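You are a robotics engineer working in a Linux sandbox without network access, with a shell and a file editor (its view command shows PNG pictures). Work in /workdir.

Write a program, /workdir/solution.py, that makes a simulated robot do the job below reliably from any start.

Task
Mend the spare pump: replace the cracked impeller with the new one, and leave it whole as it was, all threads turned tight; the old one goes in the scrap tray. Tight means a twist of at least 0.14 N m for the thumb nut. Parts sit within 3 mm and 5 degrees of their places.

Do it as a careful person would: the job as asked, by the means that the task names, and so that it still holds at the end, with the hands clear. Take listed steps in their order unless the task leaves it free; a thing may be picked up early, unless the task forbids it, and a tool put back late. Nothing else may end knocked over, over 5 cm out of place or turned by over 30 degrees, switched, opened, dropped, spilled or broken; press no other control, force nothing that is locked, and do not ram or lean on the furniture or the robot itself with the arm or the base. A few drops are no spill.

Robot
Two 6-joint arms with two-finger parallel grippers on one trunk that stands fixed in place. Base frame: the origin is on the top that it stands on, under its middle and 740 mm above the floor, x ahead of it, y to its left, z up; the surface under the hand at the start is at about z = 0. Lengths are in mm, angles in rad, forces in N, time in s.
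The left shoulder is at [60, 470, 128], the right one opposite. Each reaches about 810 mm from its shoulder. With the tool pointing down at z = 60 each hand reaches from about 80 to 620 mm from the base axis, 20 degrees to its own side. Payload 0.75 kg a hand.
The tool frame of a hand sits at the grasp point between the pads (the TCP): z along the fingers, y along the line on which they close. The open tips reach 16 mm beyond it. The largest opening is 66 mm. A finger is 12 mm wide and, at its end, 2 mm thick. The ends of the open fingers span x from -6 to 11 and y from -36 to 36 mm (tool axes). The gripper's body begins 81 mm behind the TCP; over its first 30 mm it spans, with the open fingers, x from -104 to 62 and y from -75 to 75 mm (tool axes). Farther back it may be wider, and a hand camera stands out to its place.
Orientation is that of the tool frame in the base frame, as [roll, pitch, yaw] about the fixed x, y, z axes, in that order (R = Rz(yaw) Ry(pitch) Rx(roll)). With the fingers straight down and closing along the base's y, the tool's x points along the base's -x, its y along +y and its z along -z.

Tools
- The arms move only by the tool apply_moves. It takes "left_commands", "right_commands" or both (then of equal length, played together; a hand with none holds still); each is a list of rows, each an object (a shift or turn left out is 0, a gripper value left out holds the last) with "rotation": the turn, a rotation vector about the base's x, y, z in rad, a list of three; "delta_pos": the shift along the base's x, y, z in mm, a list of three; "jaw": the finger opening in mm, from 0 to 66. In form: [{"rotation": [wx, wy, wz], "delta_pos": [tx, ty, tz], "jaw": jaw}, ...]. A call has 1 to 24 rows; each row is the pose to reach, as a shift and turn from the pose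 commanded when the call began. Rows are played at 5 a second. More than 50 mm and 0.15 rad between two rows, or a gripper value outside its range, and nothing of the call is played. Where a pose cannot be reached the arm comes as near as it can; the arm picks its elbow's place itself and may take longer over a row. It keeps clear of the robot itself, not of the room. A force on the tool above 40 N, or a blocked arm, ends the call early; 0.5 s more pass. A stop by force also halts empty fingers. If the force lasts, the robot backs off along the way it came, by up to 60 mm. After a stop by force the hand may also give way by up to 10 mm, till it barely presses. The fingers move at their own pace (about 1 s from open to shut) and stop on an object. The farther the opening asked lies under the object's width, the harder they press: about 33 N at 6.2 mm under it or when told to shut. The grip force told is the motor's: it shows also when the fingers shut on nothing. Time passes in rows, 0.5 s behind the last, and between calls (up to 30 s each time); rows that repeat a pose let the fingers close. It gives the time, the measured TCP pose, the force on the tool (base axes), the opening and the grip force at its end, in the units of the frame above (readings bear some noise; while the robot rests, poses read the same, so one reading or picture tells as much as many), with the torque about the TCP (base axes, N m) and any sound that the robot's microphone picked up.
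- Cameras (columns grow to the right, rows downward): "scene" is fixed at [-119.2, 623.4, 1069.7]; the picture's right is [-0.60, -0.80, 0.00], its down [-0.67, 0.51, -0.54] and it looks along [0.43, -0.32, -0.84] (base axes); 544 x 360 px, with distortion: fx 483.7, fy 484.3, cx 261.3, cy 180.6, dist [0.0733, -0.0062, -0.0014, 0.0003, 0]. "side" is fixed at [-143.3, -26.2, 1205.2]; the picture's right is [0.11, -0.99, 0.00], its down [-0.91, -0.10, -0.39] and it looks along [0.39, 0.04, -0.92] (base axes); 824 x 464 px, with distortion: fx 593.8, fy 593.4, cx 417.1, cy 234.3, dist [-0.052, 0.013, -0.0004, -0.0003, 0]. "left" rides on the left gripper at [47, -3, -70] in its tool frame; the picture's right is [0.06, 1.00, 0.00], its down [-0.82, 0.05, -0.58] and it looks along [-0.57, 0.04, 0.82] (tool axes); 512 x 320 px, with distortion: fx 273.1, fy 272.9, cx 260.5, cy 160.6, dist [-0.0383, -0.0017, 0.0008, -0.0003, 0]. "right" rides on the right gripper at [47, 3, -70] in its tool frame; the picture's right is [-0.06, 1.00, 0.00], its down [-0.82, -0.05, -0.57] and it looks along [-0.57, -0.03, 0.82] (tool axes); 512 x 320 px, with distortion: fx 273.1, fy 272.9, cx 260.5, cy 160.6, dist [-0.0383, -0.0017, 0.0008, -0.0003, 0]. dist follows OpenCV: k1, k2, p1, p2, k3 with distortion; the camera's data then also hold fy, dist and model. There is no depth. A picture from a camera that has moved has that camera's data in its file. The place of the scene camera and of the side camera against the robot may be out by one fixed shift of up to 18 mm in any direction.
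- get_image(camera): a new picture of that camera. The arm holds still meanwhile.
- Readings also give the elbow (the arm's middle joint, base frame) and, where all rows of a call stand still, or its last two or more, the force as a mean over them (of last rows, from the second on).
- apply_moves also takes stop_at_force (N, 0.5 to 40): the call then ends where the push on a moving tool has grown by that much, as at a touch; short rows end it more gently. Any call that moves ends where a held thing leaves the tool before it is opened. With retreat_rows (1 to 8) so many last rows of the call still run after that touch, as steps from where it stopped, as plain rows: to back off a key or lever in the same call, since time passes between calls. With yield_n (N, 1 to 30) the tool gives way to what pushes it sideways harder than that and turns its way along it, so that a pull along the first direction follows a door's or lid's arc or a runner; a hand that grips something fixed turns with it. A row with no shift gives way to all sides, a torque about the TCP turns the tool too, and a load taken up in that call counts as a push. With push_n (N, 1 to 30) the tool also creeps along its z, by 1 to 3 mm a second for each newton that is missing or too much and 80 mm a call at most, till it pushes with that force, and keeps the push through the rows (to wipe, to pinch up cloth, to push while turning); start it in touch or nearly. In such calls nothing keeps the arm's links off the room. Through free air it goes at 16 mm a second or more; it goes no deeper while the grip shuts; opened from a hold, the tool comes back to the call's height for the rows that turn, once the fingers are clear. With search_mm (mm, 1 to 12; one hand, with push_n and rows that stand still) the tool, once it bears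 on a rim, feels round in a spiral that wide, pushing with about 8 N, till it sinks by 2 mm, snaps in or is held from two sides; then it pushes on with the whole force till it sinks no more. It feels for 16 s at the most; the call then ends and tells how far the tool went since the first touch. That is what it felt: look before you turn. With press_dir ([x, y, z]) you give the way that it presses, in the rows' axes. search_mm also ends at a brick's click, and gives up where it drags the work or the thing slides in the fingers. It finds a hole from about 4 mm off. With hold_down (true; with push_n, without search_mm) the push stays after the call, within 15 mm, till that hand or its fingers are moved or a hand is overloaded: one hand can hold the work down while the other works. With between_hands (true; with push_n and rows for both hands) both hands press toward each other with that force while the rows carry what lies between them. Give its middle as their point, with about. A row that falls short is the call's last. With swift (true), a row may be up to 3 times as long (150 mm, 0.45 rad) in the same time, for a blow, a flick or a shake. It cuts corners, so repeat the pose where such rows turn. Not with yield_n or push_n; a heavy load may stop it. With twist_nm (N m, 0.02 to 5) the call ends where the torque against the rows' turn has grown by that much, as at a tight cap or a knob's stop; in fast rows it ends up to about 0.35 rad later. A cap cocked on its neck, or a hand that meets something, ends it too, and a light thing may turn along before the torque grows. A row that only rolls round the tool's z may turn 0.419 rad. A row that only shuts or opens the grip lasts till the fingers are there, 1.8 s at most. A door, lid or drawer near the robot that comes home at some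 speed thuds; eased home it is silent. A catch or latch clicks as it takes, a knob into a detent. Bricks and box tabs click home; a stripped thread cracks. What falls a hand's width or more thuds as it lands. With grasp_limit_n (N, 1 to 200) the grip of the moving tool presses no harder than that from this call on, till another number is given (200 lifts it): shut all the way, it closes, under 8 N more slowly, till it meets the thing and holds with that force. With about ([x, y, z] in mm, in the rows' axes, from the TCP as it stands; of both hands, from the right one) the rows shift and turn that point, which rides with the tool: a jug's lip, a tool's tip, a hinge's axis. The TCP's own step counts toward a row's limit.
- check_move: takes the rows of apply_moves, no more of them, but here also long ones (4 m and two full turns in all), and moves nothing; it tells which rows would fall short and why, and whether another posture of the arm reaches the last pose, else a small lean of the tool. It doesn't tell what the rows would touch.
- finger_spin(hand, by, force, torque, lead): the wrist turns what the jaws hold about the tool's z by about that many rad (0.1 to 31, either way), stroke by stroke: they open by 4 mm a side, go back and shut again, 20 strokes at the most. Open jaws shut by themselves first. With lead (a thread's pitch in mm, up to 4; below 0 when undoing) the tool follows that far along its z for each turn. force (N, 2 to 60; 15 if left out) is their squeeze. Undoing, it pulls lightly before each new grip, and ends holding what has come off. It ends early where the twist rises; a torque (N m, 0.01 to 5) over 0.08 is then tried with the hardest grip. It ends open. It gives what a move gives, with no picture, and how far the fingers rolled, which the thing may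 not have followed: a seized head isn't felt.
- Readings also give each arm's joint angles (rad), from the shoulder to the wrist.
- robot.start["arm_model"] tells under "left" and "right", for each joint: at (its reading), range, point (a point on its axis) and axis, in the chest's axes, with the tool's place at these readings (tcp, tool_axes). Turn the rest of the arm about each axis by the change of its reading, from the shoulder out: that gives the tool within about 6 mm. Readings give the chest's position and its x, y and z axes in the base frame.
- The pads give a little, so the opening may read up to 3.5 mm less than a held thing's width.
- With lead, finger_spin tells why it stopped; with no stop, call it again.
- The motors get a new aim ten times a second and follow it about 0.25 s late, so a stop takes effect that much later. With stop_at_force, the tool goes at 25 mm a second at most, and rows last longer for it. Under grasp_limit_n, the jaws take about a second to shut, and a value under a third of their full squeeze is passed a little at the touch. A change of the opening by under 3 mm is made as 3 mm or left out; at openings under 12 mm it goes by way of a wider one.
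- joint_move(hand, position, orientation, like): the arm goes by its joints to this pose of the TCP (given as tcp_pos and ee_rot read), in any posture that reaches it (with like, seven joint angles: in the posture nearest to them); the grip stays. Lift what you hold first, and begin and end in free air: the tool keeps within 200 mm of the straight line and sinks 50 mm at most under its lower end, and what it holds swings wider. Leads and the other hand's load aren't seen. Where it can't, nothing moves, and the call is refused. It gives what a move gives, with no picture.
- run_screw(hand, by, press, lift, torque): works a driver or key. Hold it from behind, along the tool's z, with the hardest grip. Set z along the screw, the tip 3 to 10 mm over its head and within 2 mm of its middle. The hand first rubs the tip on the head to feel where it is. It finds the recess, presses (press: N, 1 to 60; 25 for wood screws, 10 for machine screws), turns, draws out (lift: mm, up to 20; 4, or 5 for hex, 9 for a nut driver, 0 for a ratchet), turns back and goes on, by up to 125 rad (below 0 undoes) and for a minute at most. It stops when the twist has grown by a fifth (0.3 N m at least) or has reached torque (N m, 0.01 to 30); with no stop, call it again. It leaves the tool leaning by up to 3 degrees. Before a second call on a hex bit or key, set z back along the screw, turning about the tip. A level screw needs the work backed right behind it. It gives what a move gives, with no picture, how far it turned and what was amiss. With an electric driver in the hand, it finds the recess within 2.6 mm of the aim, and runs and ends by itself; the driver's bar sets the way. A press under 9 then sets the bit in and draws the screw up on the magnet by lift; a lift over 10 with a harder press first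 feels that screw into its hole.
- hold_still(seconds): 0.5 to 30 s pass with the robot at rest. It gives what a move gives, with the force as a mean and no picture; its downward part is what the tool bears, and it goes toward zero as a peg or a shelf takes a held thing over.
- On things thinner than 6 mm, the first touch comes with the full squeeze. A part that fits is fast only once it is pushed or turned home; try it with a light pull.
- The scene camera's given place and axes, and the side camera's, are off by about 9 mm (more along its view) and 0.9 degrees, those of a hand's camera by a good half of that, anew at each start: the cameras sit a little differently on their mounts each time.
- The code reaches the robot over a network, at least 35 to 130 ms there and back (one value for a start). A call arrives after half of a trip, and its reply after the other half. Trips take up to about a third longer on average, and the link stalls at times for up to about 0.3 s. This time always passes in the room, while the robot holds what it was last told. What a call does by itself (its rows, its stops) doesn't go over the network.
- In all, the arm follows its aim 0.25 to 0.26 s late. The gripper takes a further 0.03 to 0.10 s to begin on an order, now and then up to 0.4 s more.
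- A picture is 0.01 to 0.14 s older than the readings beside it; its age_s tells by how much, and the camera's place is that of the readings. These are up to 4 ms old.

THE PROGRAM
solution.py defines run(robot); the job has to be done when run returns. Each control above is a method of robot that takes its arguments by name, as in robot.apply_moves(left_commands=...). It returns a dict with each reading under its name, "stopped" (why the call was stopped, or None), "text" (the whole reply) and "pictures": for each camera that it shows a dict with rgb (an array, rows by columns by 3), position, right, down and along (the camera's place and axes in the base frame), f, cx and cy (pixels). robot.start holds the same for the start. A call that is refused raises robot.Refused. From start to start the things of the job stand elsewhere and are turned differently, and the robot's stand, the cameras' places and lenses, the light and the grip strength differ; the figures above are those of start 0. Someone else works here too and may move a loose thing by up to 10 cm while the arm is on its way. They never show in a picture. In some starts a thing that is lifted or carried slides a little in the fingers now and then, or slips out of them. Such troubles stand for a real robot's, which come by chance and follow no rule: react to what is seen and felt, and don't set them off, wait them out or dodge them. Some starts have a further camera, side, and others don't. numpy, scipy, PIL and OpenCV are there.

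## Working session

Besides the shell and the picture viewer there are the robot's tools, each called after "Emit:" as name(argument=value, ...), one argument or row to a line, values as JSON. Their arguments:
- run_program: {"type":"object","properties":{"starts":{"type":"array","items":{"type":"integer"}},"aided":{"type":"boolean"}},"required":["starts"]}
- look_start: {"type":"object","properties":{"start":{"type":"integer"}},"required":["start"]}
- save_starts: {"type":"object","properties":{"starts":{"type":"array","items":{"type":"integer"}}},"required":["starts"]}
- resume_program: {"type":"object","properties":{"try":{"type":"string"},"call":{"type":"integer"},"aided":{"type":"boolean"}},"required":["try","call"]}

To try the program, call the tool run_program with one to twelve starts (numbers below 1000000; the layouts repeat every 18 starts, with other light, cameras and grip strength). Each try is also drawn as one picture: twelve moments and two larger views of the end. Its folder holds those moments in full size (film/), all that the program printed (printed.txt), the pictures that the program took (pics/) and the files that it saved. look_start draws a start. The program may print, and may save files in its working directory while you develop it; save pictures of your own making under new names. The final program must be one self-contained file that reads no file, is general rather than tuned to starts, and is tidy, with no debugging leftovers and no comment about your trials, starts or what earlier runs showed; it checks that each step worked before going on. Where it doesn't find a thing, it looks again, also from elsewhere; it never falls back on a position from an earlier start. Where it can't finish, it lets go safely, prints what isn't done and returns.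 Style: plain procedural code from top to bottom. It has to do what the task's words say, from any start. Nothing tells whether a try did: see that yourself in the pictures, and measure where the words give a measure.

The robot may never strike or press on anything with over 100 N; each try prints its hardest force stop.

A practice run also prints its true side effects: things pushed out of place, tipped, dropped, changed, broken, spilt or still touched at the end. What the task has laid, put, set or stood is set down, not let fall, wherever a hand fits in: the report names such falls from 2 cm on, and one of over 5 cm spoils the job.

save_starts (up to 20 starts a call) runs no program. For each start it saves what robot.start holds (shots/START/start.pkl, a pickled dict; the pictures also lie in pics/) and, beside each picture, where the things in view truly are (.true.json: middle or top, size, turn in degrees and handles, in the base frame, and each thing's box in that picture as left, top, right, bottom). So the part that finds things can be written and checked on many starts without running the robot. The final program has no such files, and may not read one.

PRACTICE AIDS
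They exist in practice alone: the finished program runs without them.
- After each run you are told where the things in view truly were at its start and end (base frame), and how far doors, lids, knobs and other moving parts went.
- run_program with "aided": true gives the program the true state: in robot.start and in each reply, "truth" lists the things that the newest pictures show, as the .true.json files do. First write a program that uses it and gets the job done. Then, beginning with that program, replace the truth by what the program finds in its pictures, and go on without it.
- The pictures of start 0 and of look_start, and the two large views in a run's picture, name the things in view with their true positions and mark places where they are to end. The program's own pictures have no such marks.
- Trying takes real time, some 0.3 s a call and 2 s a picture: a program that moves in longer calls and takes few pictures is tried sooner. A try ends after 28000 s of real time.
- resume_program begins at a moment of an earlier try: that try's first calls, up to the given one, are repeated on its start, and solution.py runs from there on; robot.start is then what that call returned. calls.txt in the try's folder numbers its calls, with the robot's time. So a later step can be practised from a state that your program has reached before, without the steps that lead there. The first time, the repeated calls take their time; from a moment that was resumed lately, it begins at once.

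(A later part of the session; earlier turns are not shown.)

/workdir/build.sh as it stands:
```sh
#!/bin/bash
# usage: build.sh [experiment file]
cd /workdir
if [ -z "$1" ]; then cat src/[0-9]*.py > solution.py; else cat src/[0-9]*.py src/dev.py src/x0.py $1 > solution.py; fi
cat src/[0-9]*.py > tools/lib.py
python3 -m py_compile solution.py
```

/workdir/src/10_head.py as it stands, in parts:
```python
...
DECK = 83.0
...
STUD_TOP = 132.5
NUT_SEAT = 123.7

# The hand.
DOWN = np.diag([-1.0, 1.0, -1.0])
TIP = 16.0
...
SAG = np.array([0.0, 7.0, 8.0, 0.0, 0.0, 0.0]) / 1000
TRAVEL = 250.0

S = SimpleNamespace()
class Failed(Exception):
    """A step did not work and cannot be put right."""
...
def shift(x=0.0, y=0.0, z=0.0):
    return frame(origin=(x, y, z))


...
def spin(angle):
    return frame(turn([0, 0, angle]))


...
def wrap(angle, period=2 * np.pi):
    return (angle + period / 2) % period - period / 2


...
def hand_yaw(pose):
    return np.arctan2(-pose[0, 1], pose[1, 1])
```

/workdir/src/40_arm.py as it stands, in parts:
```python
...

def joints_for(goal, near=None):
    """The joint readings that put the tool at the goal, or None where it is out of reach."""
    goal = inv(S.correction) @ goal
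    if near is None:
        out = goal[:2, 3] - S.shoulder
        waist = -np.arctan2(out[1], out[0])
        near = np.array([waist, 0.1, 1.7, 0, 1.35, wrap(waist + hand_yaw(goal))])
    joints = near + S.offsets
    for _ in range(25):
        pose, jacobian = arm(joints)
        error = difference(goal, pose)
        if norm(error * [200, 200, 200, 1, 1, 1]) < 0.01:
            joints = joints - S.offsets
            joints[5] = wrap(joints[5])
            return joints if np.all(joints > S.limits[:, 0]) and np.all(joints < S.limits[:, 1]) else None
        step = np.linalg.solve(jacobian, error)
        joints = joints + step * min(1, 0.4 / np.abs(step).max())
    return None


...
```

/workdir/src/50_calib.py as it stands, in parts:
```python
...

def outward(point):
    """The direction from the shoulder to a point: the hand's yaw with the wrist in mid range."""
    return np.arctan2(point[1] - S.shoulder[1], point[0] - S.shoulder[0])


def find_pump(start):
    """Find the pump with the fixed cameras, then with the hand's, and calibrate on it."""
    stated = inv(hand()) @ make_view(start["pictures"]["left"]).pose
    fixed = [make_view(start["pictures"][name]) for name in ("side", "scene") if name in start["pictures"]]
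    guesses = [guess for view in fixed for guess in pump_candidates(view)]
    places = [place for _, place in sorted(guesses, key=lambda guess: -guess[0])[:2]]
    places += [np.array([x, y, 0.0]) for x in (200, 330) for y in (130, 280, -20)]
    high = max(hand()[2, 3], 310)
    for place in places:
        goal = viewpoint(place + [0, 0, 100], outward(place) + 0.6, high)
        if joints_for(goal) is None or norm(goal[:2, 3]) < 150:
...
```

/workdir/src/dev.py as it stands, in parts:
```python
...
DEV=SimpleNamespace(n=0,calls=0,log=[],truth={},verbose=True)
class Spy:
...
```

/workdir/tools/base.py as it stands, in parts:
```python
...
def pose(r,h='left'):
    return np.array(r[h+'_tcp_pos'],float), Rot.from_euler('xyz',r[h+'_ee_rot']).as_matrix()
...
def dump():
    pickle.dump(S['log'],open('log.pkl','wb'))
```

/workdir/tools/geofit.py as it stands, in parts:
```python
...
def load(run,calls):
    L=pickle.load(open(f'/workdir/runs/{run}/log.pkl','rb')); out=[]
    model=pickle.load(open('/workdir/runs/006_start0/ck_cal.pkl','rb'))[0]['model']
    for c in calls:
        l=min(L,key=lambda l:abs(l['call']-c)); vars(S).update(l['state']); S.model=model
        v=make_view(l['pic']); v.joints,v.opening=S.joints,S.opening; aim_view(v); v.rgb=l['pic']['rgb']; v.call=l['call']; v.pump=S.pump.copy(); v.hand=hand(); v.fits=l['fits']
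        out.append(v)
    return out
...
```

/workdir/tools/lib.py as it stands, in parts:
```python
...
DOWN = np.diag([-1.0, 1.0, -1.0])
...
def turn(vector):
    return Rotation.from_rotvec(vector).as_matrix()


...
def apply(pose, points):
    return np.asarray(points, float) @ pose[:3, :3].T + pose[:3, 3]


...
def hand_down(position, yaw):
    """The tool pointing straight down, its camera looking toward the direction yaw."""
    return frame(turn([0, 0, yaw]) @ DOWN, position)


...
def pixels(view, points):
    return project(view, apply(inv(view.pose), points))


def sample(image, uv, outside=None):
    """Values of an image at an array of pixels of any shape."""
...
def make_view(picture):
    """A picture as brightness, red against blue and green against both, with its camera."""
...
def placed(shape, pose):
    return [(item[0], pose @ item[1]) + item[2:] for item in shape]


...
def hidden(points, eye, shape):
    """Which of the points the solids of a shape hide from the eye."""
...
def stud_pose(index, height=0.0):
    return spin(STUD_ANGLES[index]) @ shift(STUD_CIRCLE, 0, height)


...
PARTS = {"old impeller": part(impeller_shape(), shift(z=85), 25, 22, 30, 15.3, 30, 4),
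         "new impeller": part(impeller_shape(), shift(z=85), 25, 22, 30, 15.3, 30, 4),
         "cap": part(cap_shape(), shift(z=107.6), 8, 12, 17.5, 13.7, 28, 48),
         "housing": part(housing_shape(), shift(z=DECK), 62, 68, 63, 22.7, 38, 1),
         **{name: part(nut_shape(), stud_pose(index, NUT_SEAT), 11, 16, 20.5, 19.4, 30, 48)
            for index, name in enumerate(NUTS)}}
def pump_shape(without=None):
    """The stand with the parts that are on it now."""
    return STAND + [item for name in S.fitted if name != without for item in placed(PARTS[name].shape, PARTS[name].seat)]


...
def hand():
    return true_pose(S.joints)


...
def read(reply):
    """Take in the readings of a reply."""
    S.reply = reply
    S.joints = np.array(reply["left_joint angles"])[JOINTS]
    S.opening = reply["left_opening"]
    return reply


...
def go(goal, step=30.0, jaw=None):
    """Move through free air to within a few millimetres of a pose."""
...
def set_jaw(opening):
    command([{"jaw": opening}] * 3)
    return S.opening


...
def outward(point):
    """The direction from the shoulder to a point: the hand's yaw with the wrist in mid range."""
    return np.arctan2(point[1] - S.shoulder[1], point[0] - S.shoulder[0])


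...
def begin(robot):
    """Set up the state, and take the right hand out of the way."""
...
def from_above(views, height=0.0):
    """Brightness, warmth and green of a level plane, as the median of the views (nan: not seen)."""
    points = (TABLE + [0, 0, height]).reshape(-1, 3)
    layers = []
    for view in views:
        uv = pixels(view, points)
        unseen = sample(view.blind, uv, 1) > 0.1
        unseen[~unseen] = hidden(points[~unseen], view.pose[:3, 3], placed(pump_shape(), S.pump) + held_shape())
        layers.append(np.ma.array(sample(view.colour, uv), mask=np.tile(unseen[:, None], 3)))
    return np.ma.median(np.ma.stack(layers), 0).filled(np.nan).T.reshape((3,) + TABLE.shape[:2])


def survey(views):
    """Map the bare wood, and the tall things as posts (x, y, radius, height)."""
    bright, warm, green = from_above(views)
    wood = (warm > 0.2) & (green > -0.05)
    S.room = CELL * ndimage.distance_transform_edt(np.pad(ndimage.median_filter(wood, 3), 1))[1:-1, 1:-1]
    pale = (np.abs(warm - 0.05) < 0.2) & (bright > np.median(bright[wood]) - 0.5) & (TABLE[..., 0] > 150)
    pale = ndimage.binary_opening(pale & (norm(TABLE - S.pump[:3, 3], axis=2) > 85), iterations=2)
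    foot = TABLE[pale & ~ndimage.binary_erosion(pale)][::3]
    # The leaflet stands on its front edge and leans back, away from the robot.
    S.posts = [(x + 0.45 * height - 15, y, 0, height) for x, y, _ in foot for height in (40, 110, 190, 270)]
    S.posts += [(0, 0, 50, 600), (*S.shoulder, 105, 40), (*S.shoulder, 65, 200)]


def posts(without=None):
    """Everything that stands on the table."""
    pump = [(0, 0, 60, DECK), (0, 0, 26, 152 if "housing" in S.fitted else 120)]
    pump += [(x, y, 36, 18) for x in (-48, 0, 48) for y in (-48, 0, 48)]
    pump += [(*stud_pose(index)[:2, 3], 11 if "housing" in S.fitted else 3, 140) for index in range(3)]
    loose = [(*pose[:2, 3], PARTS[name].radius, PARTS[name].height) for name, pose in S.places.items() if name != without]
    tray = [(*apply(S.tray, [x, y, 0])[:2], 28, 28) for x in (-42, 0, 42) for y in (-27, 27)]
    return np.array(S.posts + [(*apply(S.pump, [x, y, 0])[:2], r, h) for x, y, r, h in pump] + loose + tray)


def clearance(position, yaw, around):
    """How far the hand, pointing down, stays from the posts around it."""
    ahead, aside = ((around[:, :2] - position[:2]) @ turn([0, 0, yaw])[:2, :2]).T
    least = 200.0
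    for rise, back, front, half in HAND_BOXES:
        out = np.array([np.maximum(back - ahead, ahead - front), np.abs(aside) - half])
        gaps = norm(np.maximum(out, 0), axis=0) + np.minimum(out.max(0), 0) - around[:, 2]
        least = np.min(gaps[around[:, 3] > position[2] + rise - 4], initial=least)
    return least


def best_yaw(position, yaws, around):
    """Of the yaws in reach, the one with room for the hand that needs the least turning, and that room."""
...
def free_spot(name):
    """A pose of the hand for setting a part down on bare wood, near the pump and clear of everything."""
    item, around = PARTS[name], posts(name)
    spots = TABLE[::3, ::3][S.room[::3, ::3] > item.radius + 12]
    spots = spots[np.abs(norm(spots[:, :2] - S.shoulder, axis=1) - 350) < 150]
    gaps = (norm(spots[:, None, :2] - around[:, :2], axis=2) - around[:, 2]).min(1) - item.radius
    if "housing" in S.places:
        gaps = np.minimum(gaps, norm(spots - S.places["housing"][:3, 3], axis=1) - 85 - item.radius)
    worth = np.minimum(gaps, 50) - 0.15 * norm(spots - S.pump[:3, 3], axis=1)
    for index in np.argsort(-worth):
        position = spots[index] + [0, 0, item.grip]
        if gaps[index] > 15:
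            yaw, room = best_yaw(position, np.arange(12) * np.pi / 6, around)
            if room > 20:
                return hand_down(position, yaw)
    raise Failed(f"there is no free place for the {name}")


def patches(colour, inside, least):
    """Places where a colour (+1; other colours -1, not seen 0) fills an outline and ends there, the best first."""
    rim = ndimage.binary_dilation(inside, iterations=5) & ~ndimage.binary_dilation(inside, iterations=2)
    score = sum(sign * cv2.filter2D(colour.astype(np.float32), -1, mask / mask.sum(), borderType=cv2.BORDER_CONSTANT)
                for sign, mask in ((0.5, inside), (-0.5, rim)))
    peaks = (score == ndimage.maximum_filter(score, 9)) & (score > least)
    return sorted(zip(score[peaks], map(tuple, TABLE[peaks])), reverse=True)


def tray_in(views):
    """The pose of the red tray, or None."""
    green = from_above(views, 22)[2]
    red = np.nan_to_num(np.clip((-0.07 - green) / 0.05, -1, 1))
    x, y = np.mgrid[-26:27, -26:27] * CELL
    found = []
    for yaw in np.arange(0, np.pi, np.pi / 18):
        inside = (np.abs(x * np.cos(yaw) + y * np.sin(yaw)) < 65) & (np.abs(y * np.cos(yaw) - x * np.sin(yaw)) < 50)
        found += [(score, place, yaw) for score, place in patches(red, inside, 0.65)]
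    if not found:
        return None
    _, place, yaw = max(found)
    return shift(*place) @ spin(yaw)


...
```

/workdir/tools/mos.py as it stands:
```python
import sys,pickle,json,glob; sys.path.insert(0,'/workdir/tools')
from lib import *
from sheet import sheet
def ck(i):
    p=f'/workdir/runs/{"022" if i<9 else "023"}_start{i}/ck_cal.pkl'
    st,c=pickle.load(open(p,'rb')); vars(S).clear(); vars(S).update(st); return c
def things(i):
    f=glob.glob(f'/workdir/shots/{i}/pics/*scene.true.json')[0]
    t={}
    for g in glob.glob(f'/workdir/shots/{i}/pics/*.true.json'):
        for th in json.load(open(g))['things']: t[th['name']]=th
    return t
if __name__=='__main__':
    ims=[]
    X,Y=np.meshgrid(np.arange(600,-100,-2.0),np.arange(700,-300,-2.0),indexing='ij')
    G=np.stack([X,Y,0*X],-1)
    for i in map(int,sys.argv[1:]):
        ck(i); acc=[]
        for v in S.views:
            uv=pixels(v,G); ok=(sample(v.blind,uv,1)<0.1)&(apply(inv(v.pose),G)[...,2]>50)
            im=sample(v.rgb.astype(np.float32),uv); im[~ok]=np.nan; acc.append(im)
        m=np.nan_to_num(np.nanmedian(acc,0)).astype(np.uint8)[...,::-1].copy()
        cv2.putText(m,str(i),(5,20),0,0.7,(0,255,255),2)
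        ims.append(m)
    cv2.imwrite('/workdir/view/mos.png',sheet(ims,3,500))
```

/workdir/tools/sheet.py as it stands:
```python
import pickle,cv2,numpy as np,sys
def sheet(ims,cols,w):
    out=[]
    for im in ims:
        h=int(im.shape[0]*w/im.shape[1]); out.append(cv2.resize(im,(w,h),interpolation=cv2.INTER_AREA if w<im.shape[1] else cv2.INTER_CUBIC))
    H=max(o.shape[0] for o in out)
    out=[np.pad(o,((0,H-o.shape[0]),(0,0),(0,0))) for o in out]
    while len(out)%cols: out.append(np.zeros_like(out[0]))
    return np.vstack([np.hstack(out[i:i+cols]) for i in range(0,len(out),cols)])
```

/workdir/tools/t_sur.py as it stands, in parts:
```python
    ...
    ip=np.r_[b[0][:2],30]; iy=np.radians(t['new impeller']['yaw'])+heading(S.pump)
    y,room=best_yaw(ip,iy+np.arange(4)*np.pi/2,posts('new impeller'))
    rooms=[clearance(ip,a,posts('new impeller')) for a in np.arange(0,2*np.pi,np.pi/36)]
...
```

Emit:
run_program(
  starts=[0],
)

```text
start 0: the program ran to its end; ended at 23 s after 18 calls; force stops 0; side effects: none; picture: runs/025_start0/film.png
truly, at the start (base frame, mm): new impeller middle [397.0, 198.0, 11.0], turned -115.0 degrees; pump housing middle [245.0, 200.0, 117.0], turned -90.0 degrees; thumb nut middle [298.0, 200.0, 132.0], turned -90.0 degrees; thumb nut middle [230.0, 244.0, 132.0], turned -90.0 degrees; thumb nut middle [230.0, 156.0, 132.0], turned -90.0 degrees; scrap top [259.0, 66.0, 4.0], turned 178.0 degrees; leaflet middle [554.0, 503.0, 133.0], turned -94.0 degrees; scrap tray middle [259.0, 66.0, 14.0], turned 178.0 degrees
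truly, at the end (base frame, mm): new impeller middle [397.0, 198.0, 11.0], turned -115.0 degrees; pump housing middle [245.0, 200.0, 117.0], turned -90.0 degrees; thumb nut middle [298.0, 200.0, 132.0], turned -90.0 degrees; thumb nut middle [230.0, 244.0, 132.0], turned -90.0 degrees; thumb nut middle [230.0, 156.0, 132.0], turned -90.0 degrees; scrap top [259.0, 66.0, 4.0], turned 178.0 degrees; scrap tray middle [259.0, 66.0, 14.0], turned 178.0 degrees
   #5 check_move | every row is in reach
   #9 check_move | every row is in reach
   #13 check_move | every row is in reach
   #17 check_move | every row is in reach
Traceback (most recent call last):
  File "solution.py", line 906, in run
    try: f(robot)
         ~^^^^^^^
  File "solution.py", line 924, in run
    go(hand_down([330,150,400],outward([330,150])))
    ~~^^^^^^^^^^^^^^^^^^^^^^^^^^^^^^^^^^^^^^^^^^^^^
  File "solution.py", line 455, in go
    if move(goal, step, jaw):
       ~~~~^^^^^^^^^^^^^^^^^
  File "solution.py", line 440, in move
    raise Failed("a pose is out of the arm's reach")
<run_path>.Failed: a pose is out of the arm's reach
Traceback (most recent call last):
  File "solution.py", line 906, in run
    try: f(robot)
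         ~^^^^^^^
  File "solution.py", line 924, in run
    go(hand_down([330,150,400],outward([330,150])))
    ~~^^^^^^^^^^^^^^^^^^^^^^^^^^^^^^^^^^^^^^^^^^^^^
  File "solution.py", line 455, in go
    if move(goal, step, jaw):
       ~~~~^^^^^^^^^^^^^^^^^
  File "solution.py", line 440, in move
    raise Failed("a pose is out of the arm's reach")
<run_path>.Failed: a pose is out of the arm's reach
```

```bash
cd /workdir; cat > src/x1.py <<'EOF'
@guarded
def run(robot):
    robot=Spy(robot); DEV.verbose=False
    begin(robot)
    out=[]
    go(hand_down([250,250,320],outward([250,250])))
    for a in (0,np.pi/2):
        R=turn([0,0,-1.1])@turn([0,-np.pi/2,0])@DOWN@turn([0,0,a])
        e=Rotation.from_matrix(R).as_euler('xyz')
        read(robot.joint_move(hand='left',position=[280,-20,550],orientation=e.tolist()))
        for j in (66,30):
            set_jaw(j)
            out.append((hand(),robot.get_image(camera='side')['pictures']['side']))
    pickle.dump(out,open('sil.pkl','wb'))
EOF
./build.sh src/x1.py
```

```text
(no output)
```

Emit:
run_program(
  starts=[0],
)

```text
start 0: the program ran to its end; ended at 14 s after 11 calls; force stops 0; side effects: none; picture: runs/026_start0/film.png
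truly, at the start (base frame, mm): new impeller middle [397.0, 198.0, 11.0], turned -115.0 degrees; pump housing middle [245.0, 200.0, 117.0], turned -90.0 degrees; thumb nut middle [298.0, 200.0, 132.0], turned -90.0 degrees; thumb nut middle [230.0, 244.0, 132.0], turned -90.0 degrees; thumb nut middle [230.0, 156.0, 132.0], turned -90.0 degrees; scrap top [259.0, 66.0, 4.0], turned 178.0 degrees; leaflet middle [554.0, 503.0, 133.0], turned -94.0 degrees; scrap tray middle [259.0, 66.0, 14.0], turned 178.0 degrees
truly, at the end (base frame, mm): new impeller middle [397.0, 198.0, 11.0], turned -115.0 degrees; pump housing middle [245.0, 200.0, 117.0], turned -90.0 degrees; thumb nut middle [298.0, 200.0, 132.0], turned -90.0 degrees; thumb nut middle [230.0, 244.0, 132.0], turned -90.0 degrees; thumb nut middle [230.0, 156.0, 132.0], turned -90.0 degrees; scrap top [259.0, 66.0, 4.0], turned 178.0 degrees
```

```bash
cd /workdir; cat > /tmp/a.py <<'EOF'
import sys; sys.path.insert(0,'/workdir/tools')
from mos import *
o=pickle.load(open('/workdir/runs/026_start0/sil.pkl','rb')); ims=[]
for k,(h,p) in enumerate(o):
    v=make_view(p)
    a,z=np.meshgrid(np.arange(-150,150,0.5),np.arange(-260,40,0.5))
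    P=np.stack([0*a,a,z],-1) if k<2 else np.stack([a,0*a,z],-1)
    im=sample(p['rgb'],pixels(v,apply(h,P)))[...,::-1]
    im=(255*(im/255.)**0.6).astype(np.uint8)
    for t in range(-150,150,25): cv2.line(im,(2*(t+150),0),(2*(t+150),600),(0,255,0) if t else (0,0,255),1)
    for t in range(-250,40,25): cv2.line(im,(0,2*(t+260)),(600,2*(t+260)),(0,255,0) if t else (0,0,255),1)
    ims.append(im)
cv2.imwrite('/workdir/view/a.png',sheet([ims[0],ims[1],ims[3]],3,600))
EOF
python3 /tmp/a.py
```

```text
(no output)
```

View /workdir/view/a.png

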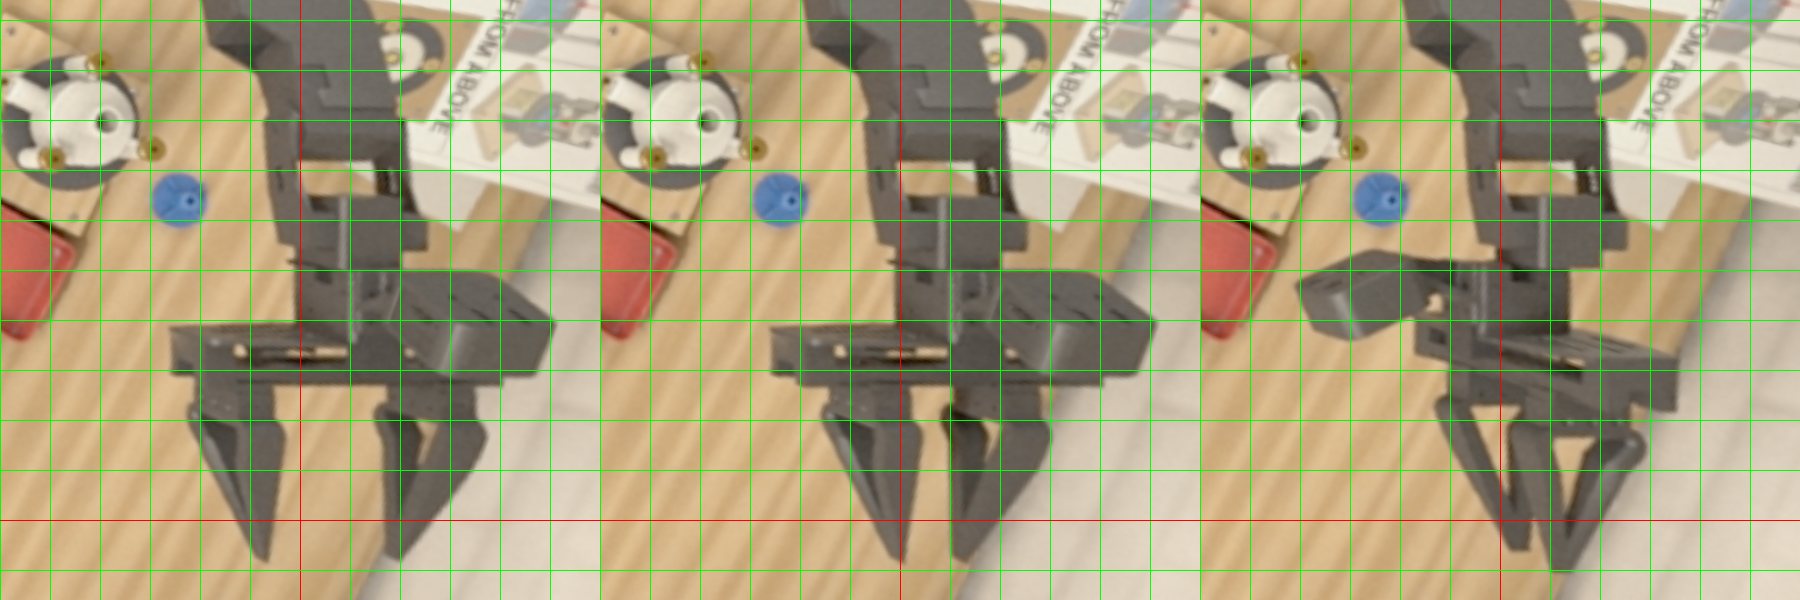

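```bash
cd /workdir; cat > src/60_table.py <<'EOF'


# ---------------------------------------------------------------- the table

CELL = 4.0
TABLE = np.stack(np.meshgrid(np.arange(-120, 640, CELL), np.arange(-400, 720, CELL), 0, indexing="ij"), -1)[:, :, 0]


def held_shape():
    return placed(PARTS[S.held].shape, hand() @ S.grip) if S.held else []


def from_above(views, height=0.0):
    """Brightness, warmth and green of a level plane, as the median of the views (nan: not seen)."""
    points = (TABLE + [0, 0, height]).reshape(-1, 3)
    layers = []
    for view in views:
        uv = pixels(view, points)
        unseen = sample(view.blind, uv, 1) > 0.1
        unseen[~unseen] = hidden(points[~unseen], view.pose[:3, 3], placed(pump_shape(), S.pump) + held_shape())
        layers.append(np.ma.array(sample(view.colour, uv), mask=np.tile(unseen[:, None], 3)))
    return np.ma.median(np.ma.stack(layers), 0).filled(np.nan).T.reshape((3,) + TABLE.shape[:2])


def survey(views):
    """Map the bare wood, and the tall things as posts (x, y, radius, height)."""
    bright, warm, green = from_above(views)
    typical = (warm > 0.45) & (green > 0)
    light, warmer = bright > np.median(bright[typical]) - 0.55, warm - np.median(warm[typical])
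    pale = light & (warmer < -0.32) & (TABLE[..., 0] > 150) & (norm(TABLE - S.pump[:3, 3], axis=2) > 85)
    blobs = ndimage.label(ndimage.binary_opening(pale, iterations=1))[0]
    pale = ndimage.binary_fill_holes(pale & (blobs > 0) & (np.bincount(blobs.ravel())[blobs] > 300))
    wood = ndimage.median_filter(light & (warmer > -0.42) & (green > -0.05) & ~pale, 3)
    S.room = CELL * ndimage.distance_transform_edt(np.pad(wood, 1))[1:-1, 1:-1]
    # The leaflet stands on its front edge and leans back, away from the robot.
    foot = TABLE[pale & ~ndimage.binary_erosion(pale)][::2]
    S.posts = [(x + 0.5 * height - 20, y, 0, height) for x, y, _ in foot for height in (40, 110, 190, 270)]
    S.posts += [(0, 0, 46, 110), (0, 0, 18, 600), (*S.shoulder, 105, 40), (*S.shoulder, 65, 200)]


def posts(without=None):
    """Everything that stands on the table."""
    pump = [(0, 0, 60, DECK), (0, 0, 36, 152 if "housing" in S.fitted else 90)]
    pump += [(x, y, 34, 18) for x in (-48, 0, 48) for y in (-48, 0, 48)]
    pump += [(*stud_pose(index)[:2, 3], 11 if "housing" in S.fitted else 3, 140) for index in range(3)]
    loose = [(*pose[:2, 3], PARTS[name].radius, PARTS[name].height) for name, pose in S.places.items() if name != without]
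    tray = [(*apply(S.tray, [x, y, 0])[:2], 28, 28) for x in (-42, 0, 42) for y in (-27, 27)]
    return np.array(S.posts + [(*apply(S.pump, [x, y, 0])[:2], r, h) for x, y, r, h in pump] + loose + tray)


def clearance(position, twist, around):
    """How far the hand, pointing down, stays from the posts around it."""
    ahead, aside = ((around[:, :2] - position[:2]) @ turn([0, 0, outward(position) + twist])[:2, :2]).T
    least = 200.0
    for rise, back, front, half in HAND_BOXES:
        out = np.array([np.maximum(back - ahead, ahead - front), np.abs(aside) - half])
        gaps = norm(np.maximum(out, 0), axis=0) + np.minimum(out.max(0), 0) - around[:, 2]
        least = np.min(gaps[around[:, 3] > position[2] + rise - 4], initial=least)
    return least


def best_twist(position, twists, around):
    """The twist with the most room for the hand there and on the way from the pump, and that room."""
    way = np.linspace([*position[:2], 185], [*S.pump[:2, 3], 185], 5)
    rooms = [min(25, *[clearance(point, twist, around) for point in (position, *way)]) for twist in twists]
    best = np.argmax(rooms - 1.5 * np.abs(np.array(twists) - twist_of(hand())))
    return twists[best], rooms[best]


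def free_spot(name):
    """A pose of the hand for setting a part down on bare wood, near the pump and clear of everything."""
    item, around = PARTS[name], posts(name)
    spots = TABLE[::3, ::3][S.room[::3, ::3] > item.radius + 15]
    spots = spots[(np.abs(norm(spots[:, :2] - S.shoulder, axis=1) - 360) < 150) & (spots[:, 0] > 0)]
    gaps = (norm(spots[:, None, :2] - around[:, :2], axis=2) - around[:, 2]).min(1) - item.radius
    worth = np.minimum(gaps, 50 if name == "housing" else 42) - 0.2 * norm(spots - S.pump[:3, 3], axis=1)
    for index in np.argsort(-worth):
        position = spots[index] + [0, 0, item.grip]
        if gaps[index] > 15:
            twist, room = best_twist(position, np.linspace(-2.7, 2.7, 13), around)
            if room > 18:
                return hand_at(position, twist)
    raise Failed(f"there is no free place for the {name}")


def patches(colour, inside, least):
    """Places where a colour (+1; other colours -1, not seen 0) fills an outline and ends there, the best first."""
    rim = ndimage.binary_dilation(inside, iterations=5) & ~ndimage.binary_dilation(inside, iterations=2)
    score = sum(sign * cv2.filter2D(colour.astype(np.float32), -1, mask / mask.sum(), borderType=cv2.BORDER_CONSTANT)
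                for sign, mask in ((0.5, inside), (-0.5, rim)))
    peaks = (score == ndimage.maximum_filter(score, 9)) & (score > least)
    return sorted(zip(score[peaks], map(tuple, TABLE[peaks])), reverse=True)


def tray_in(views):
    """The pose of the red tray, or None."""
    green = from_above(views, 22)[2]
    red = np.nan_to_num(np.clip((-0.07 - green) / 0.05, -1, 1))
    x, y = np.mgrid[-26:27, -26:27] * CELL
    found = []
    for yaw in np.arange(0, np.pi, np.pi / 18):
        inside = (np.abs(x * np.cos(yaw) + y * np.sin(yaw)) < 65) & (np.abs(y * np.cos(yaw) - x * np.sin(yaw)) < 50)
        found += [(score, place, yaw) for score, place in patches(red, inside, 0.65)]
    if not found:
        return None
    _, place, yaw = max(found)
    return shift(*place) @ spin(yaw)


def blue_patches(views):
    warm = from_above(views, 8)[1]
    disc = np.hypot(*np.mgrid[-12:13, -12:13] * CELL) < 24
    return [place for _, place in patches(np.nan_to_num(np.clip((-0.05 - warm) / 0.1, -1, 1)), disc, 0.55)]
EOF
python3 - <<'EOF'
p='/workdir/src/10_head.py'; s=open(p).read()
s=s.replace('''TRAVEL = 250.0
''','''# Boxes round the fingers, camera, rail and bracket: height over the TCP, back, front, half width.
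HAND_BOXES = [(-TIP, -11, 6, 22), (0, -18, 14, 32), (20, -26, 24, 44), (38, -32, 32, 55), (54, -63, 0, 18),
              (66, -24, 24, 76), (81, -35, 108, 24)]
''')
s=s.replace('''NUT_SEAT = 123.7
''','''NUT_SEAT = 123.7
OVER_ALL = 168.0
''')
open(p,'w').write(s)
p='/workdir/src/50_calib.py'; s=open(p).read()
a=s.index('def outward'); b=s.index('def find_pump')
s=s[:a]+s[b:]
open(p,'w').write(s)
p='/workdir/src/40_arm.py'; s=open(p).read()
s=s.replace('''def joints_for(''','''def outward(point):
    """The direction from the shoulder to a point: the hand's yaw with the wrist in mid range."""
    return np.arctan2(point[1] - S.shoulder[1], point[0] - S.shoulder[0])


def hand_at(position, twist):
    """The tool pointing down, with the wrist turned by the twist from mid range."""
    return hand_down(position, outward(position) + twist)


def twist_of(pose):
    return wrap(hand_yaw(pose) - outward(pose[:3, 3]))


def joints_for(''')
s=s.replace('''        out = goal[:2, 3] - S.shoulder
        waist = -np.arctan2(out[1], out[0])
        near = np.array([waist, 0.1, 1.7, 0, 1.35, wrap(waist + hand_yaw(goal))])
''','''        near = np.array([-outward(goal[:3, 3]), 0.1, 1.7, 0, 1.35, twist_of(goal)])
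''')
open(p,'w').write(s)
EOF
./build.sh
python3 - <<'EOF'
p='/workdir/tools/t_sur.py'; s=open(p).read()
s=s.replace("y,room=best_yaw(ip,iy+np.arange(4)*np.pi/2,posts('new impeller'))","y,room=best_twist(ip,wrap(iy-outward(ip)+np.arange(4)*np.pi/2),posts('new impeller'))")
open(p,'w').write(s)
EOF
OMP_NUM_THREADS=1 python3 tools/t_sur.py
```

```text
0 tray [0.5 1.4] blue 1 [-5.2  1.2] room 18 worst 16 sweep 136 d [136, 142, 143, 256, 147] 1.2s
1 tray [-0.6  2.8] blue 1 [-6.1  1. ] room -3 worst -4 sweep 32 d [135, 141, 152, 253, 151] 1.2s
2 tray [1.4 3.1] blue 1 [ 2.3 -1.7] room 20 worst 12 sweep 52 d [141, 143, 151, 260, 148] 1.1s
3 tray [-0.3  3.3] blue 1 [-3.7  3.5] room -3 worst -4 sweep 147 d [140, 140, 142, 256, 149] 1.1s
4 tray [0.2 4. ] blue 1 [-2.9 -5.2] room 18 worst 16 sweep 115 d [135, 141, 145, 295, 148] 1.1s
5 tray [-1.2 -0.2] blue 2 [ 3.5 -3.6] room 20 worst 19 sweep 28 d [137, 141, 152, 305, 148] 1.1s
6 tray [1.3 2.7] blue 1 [-4.5 -3.3] room 25 worst 73 sweep 65 d [134, 135, 144, 214, 139] 1.2s
7 tray [-1.3  2. ] blue 1 [ 3.9 -3.2] room 25 worst 38 sweep 116 d [136, 138, 140, 260, 145] 1.1s
8 tray [-0.4  3. ] blue 1 [-1.3 -5.7] room 25 worst 37 sweep 65 d [141, 152, 151, 252, 172] 3.2s
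9 tray [1.2 3.4] blue 1 [-3.1  0.9] room 22 worst 18 sweep 42 d [144, 149, 150, 235, 146] 1.2s
10 tray [-0.3  1.3] blue 1 [-2.4 -3.3] room 25 worst 70 sweep 131 d [134, 138, 139, 208, 144] 1.3s
11 tray [0.1 3.6] blue 1 [-0.  -2.9] room 23 worst 19 sweep 114 d [142, 152, 150, 256, 150] 1.2s
12 tray [2.9 2.2] blue 1 [-3.6 -3.8] room 25 worst 30 sweep 46 d [134, 143, 151, 248, 148] 1.2s
13 tray [-1.5  3.4] blue 1 [ 5.2 -3.8] room 25 worst 39 sweep 23 d [135, 142, 152, 496, 149] 1.3s
14 tray [0.2 3.6] blue 2 [-5.3  1.2] room 25 worst 28 sweep -2 d [139, 153, 156, 249, 156] 1.4s
15 tray [2.3 2.9] blue 1 [-2.5 -4.3] room 25 worst 27 sweep 35 d [138, 142, 154, 252, 152] 1.3s
16 tray [-0.5  6.2] blue 1 [-0.3 -7.5] room 25 worst 29 sweep 11 d [138, 142, 153, 214, 193] 1.3s
17 tray [1.8 6.2] blue 1 [-0.6 -2.7] room 6 worst 4 sweep 39 d [138, 152, 155, 474, 155] 1.2s
```

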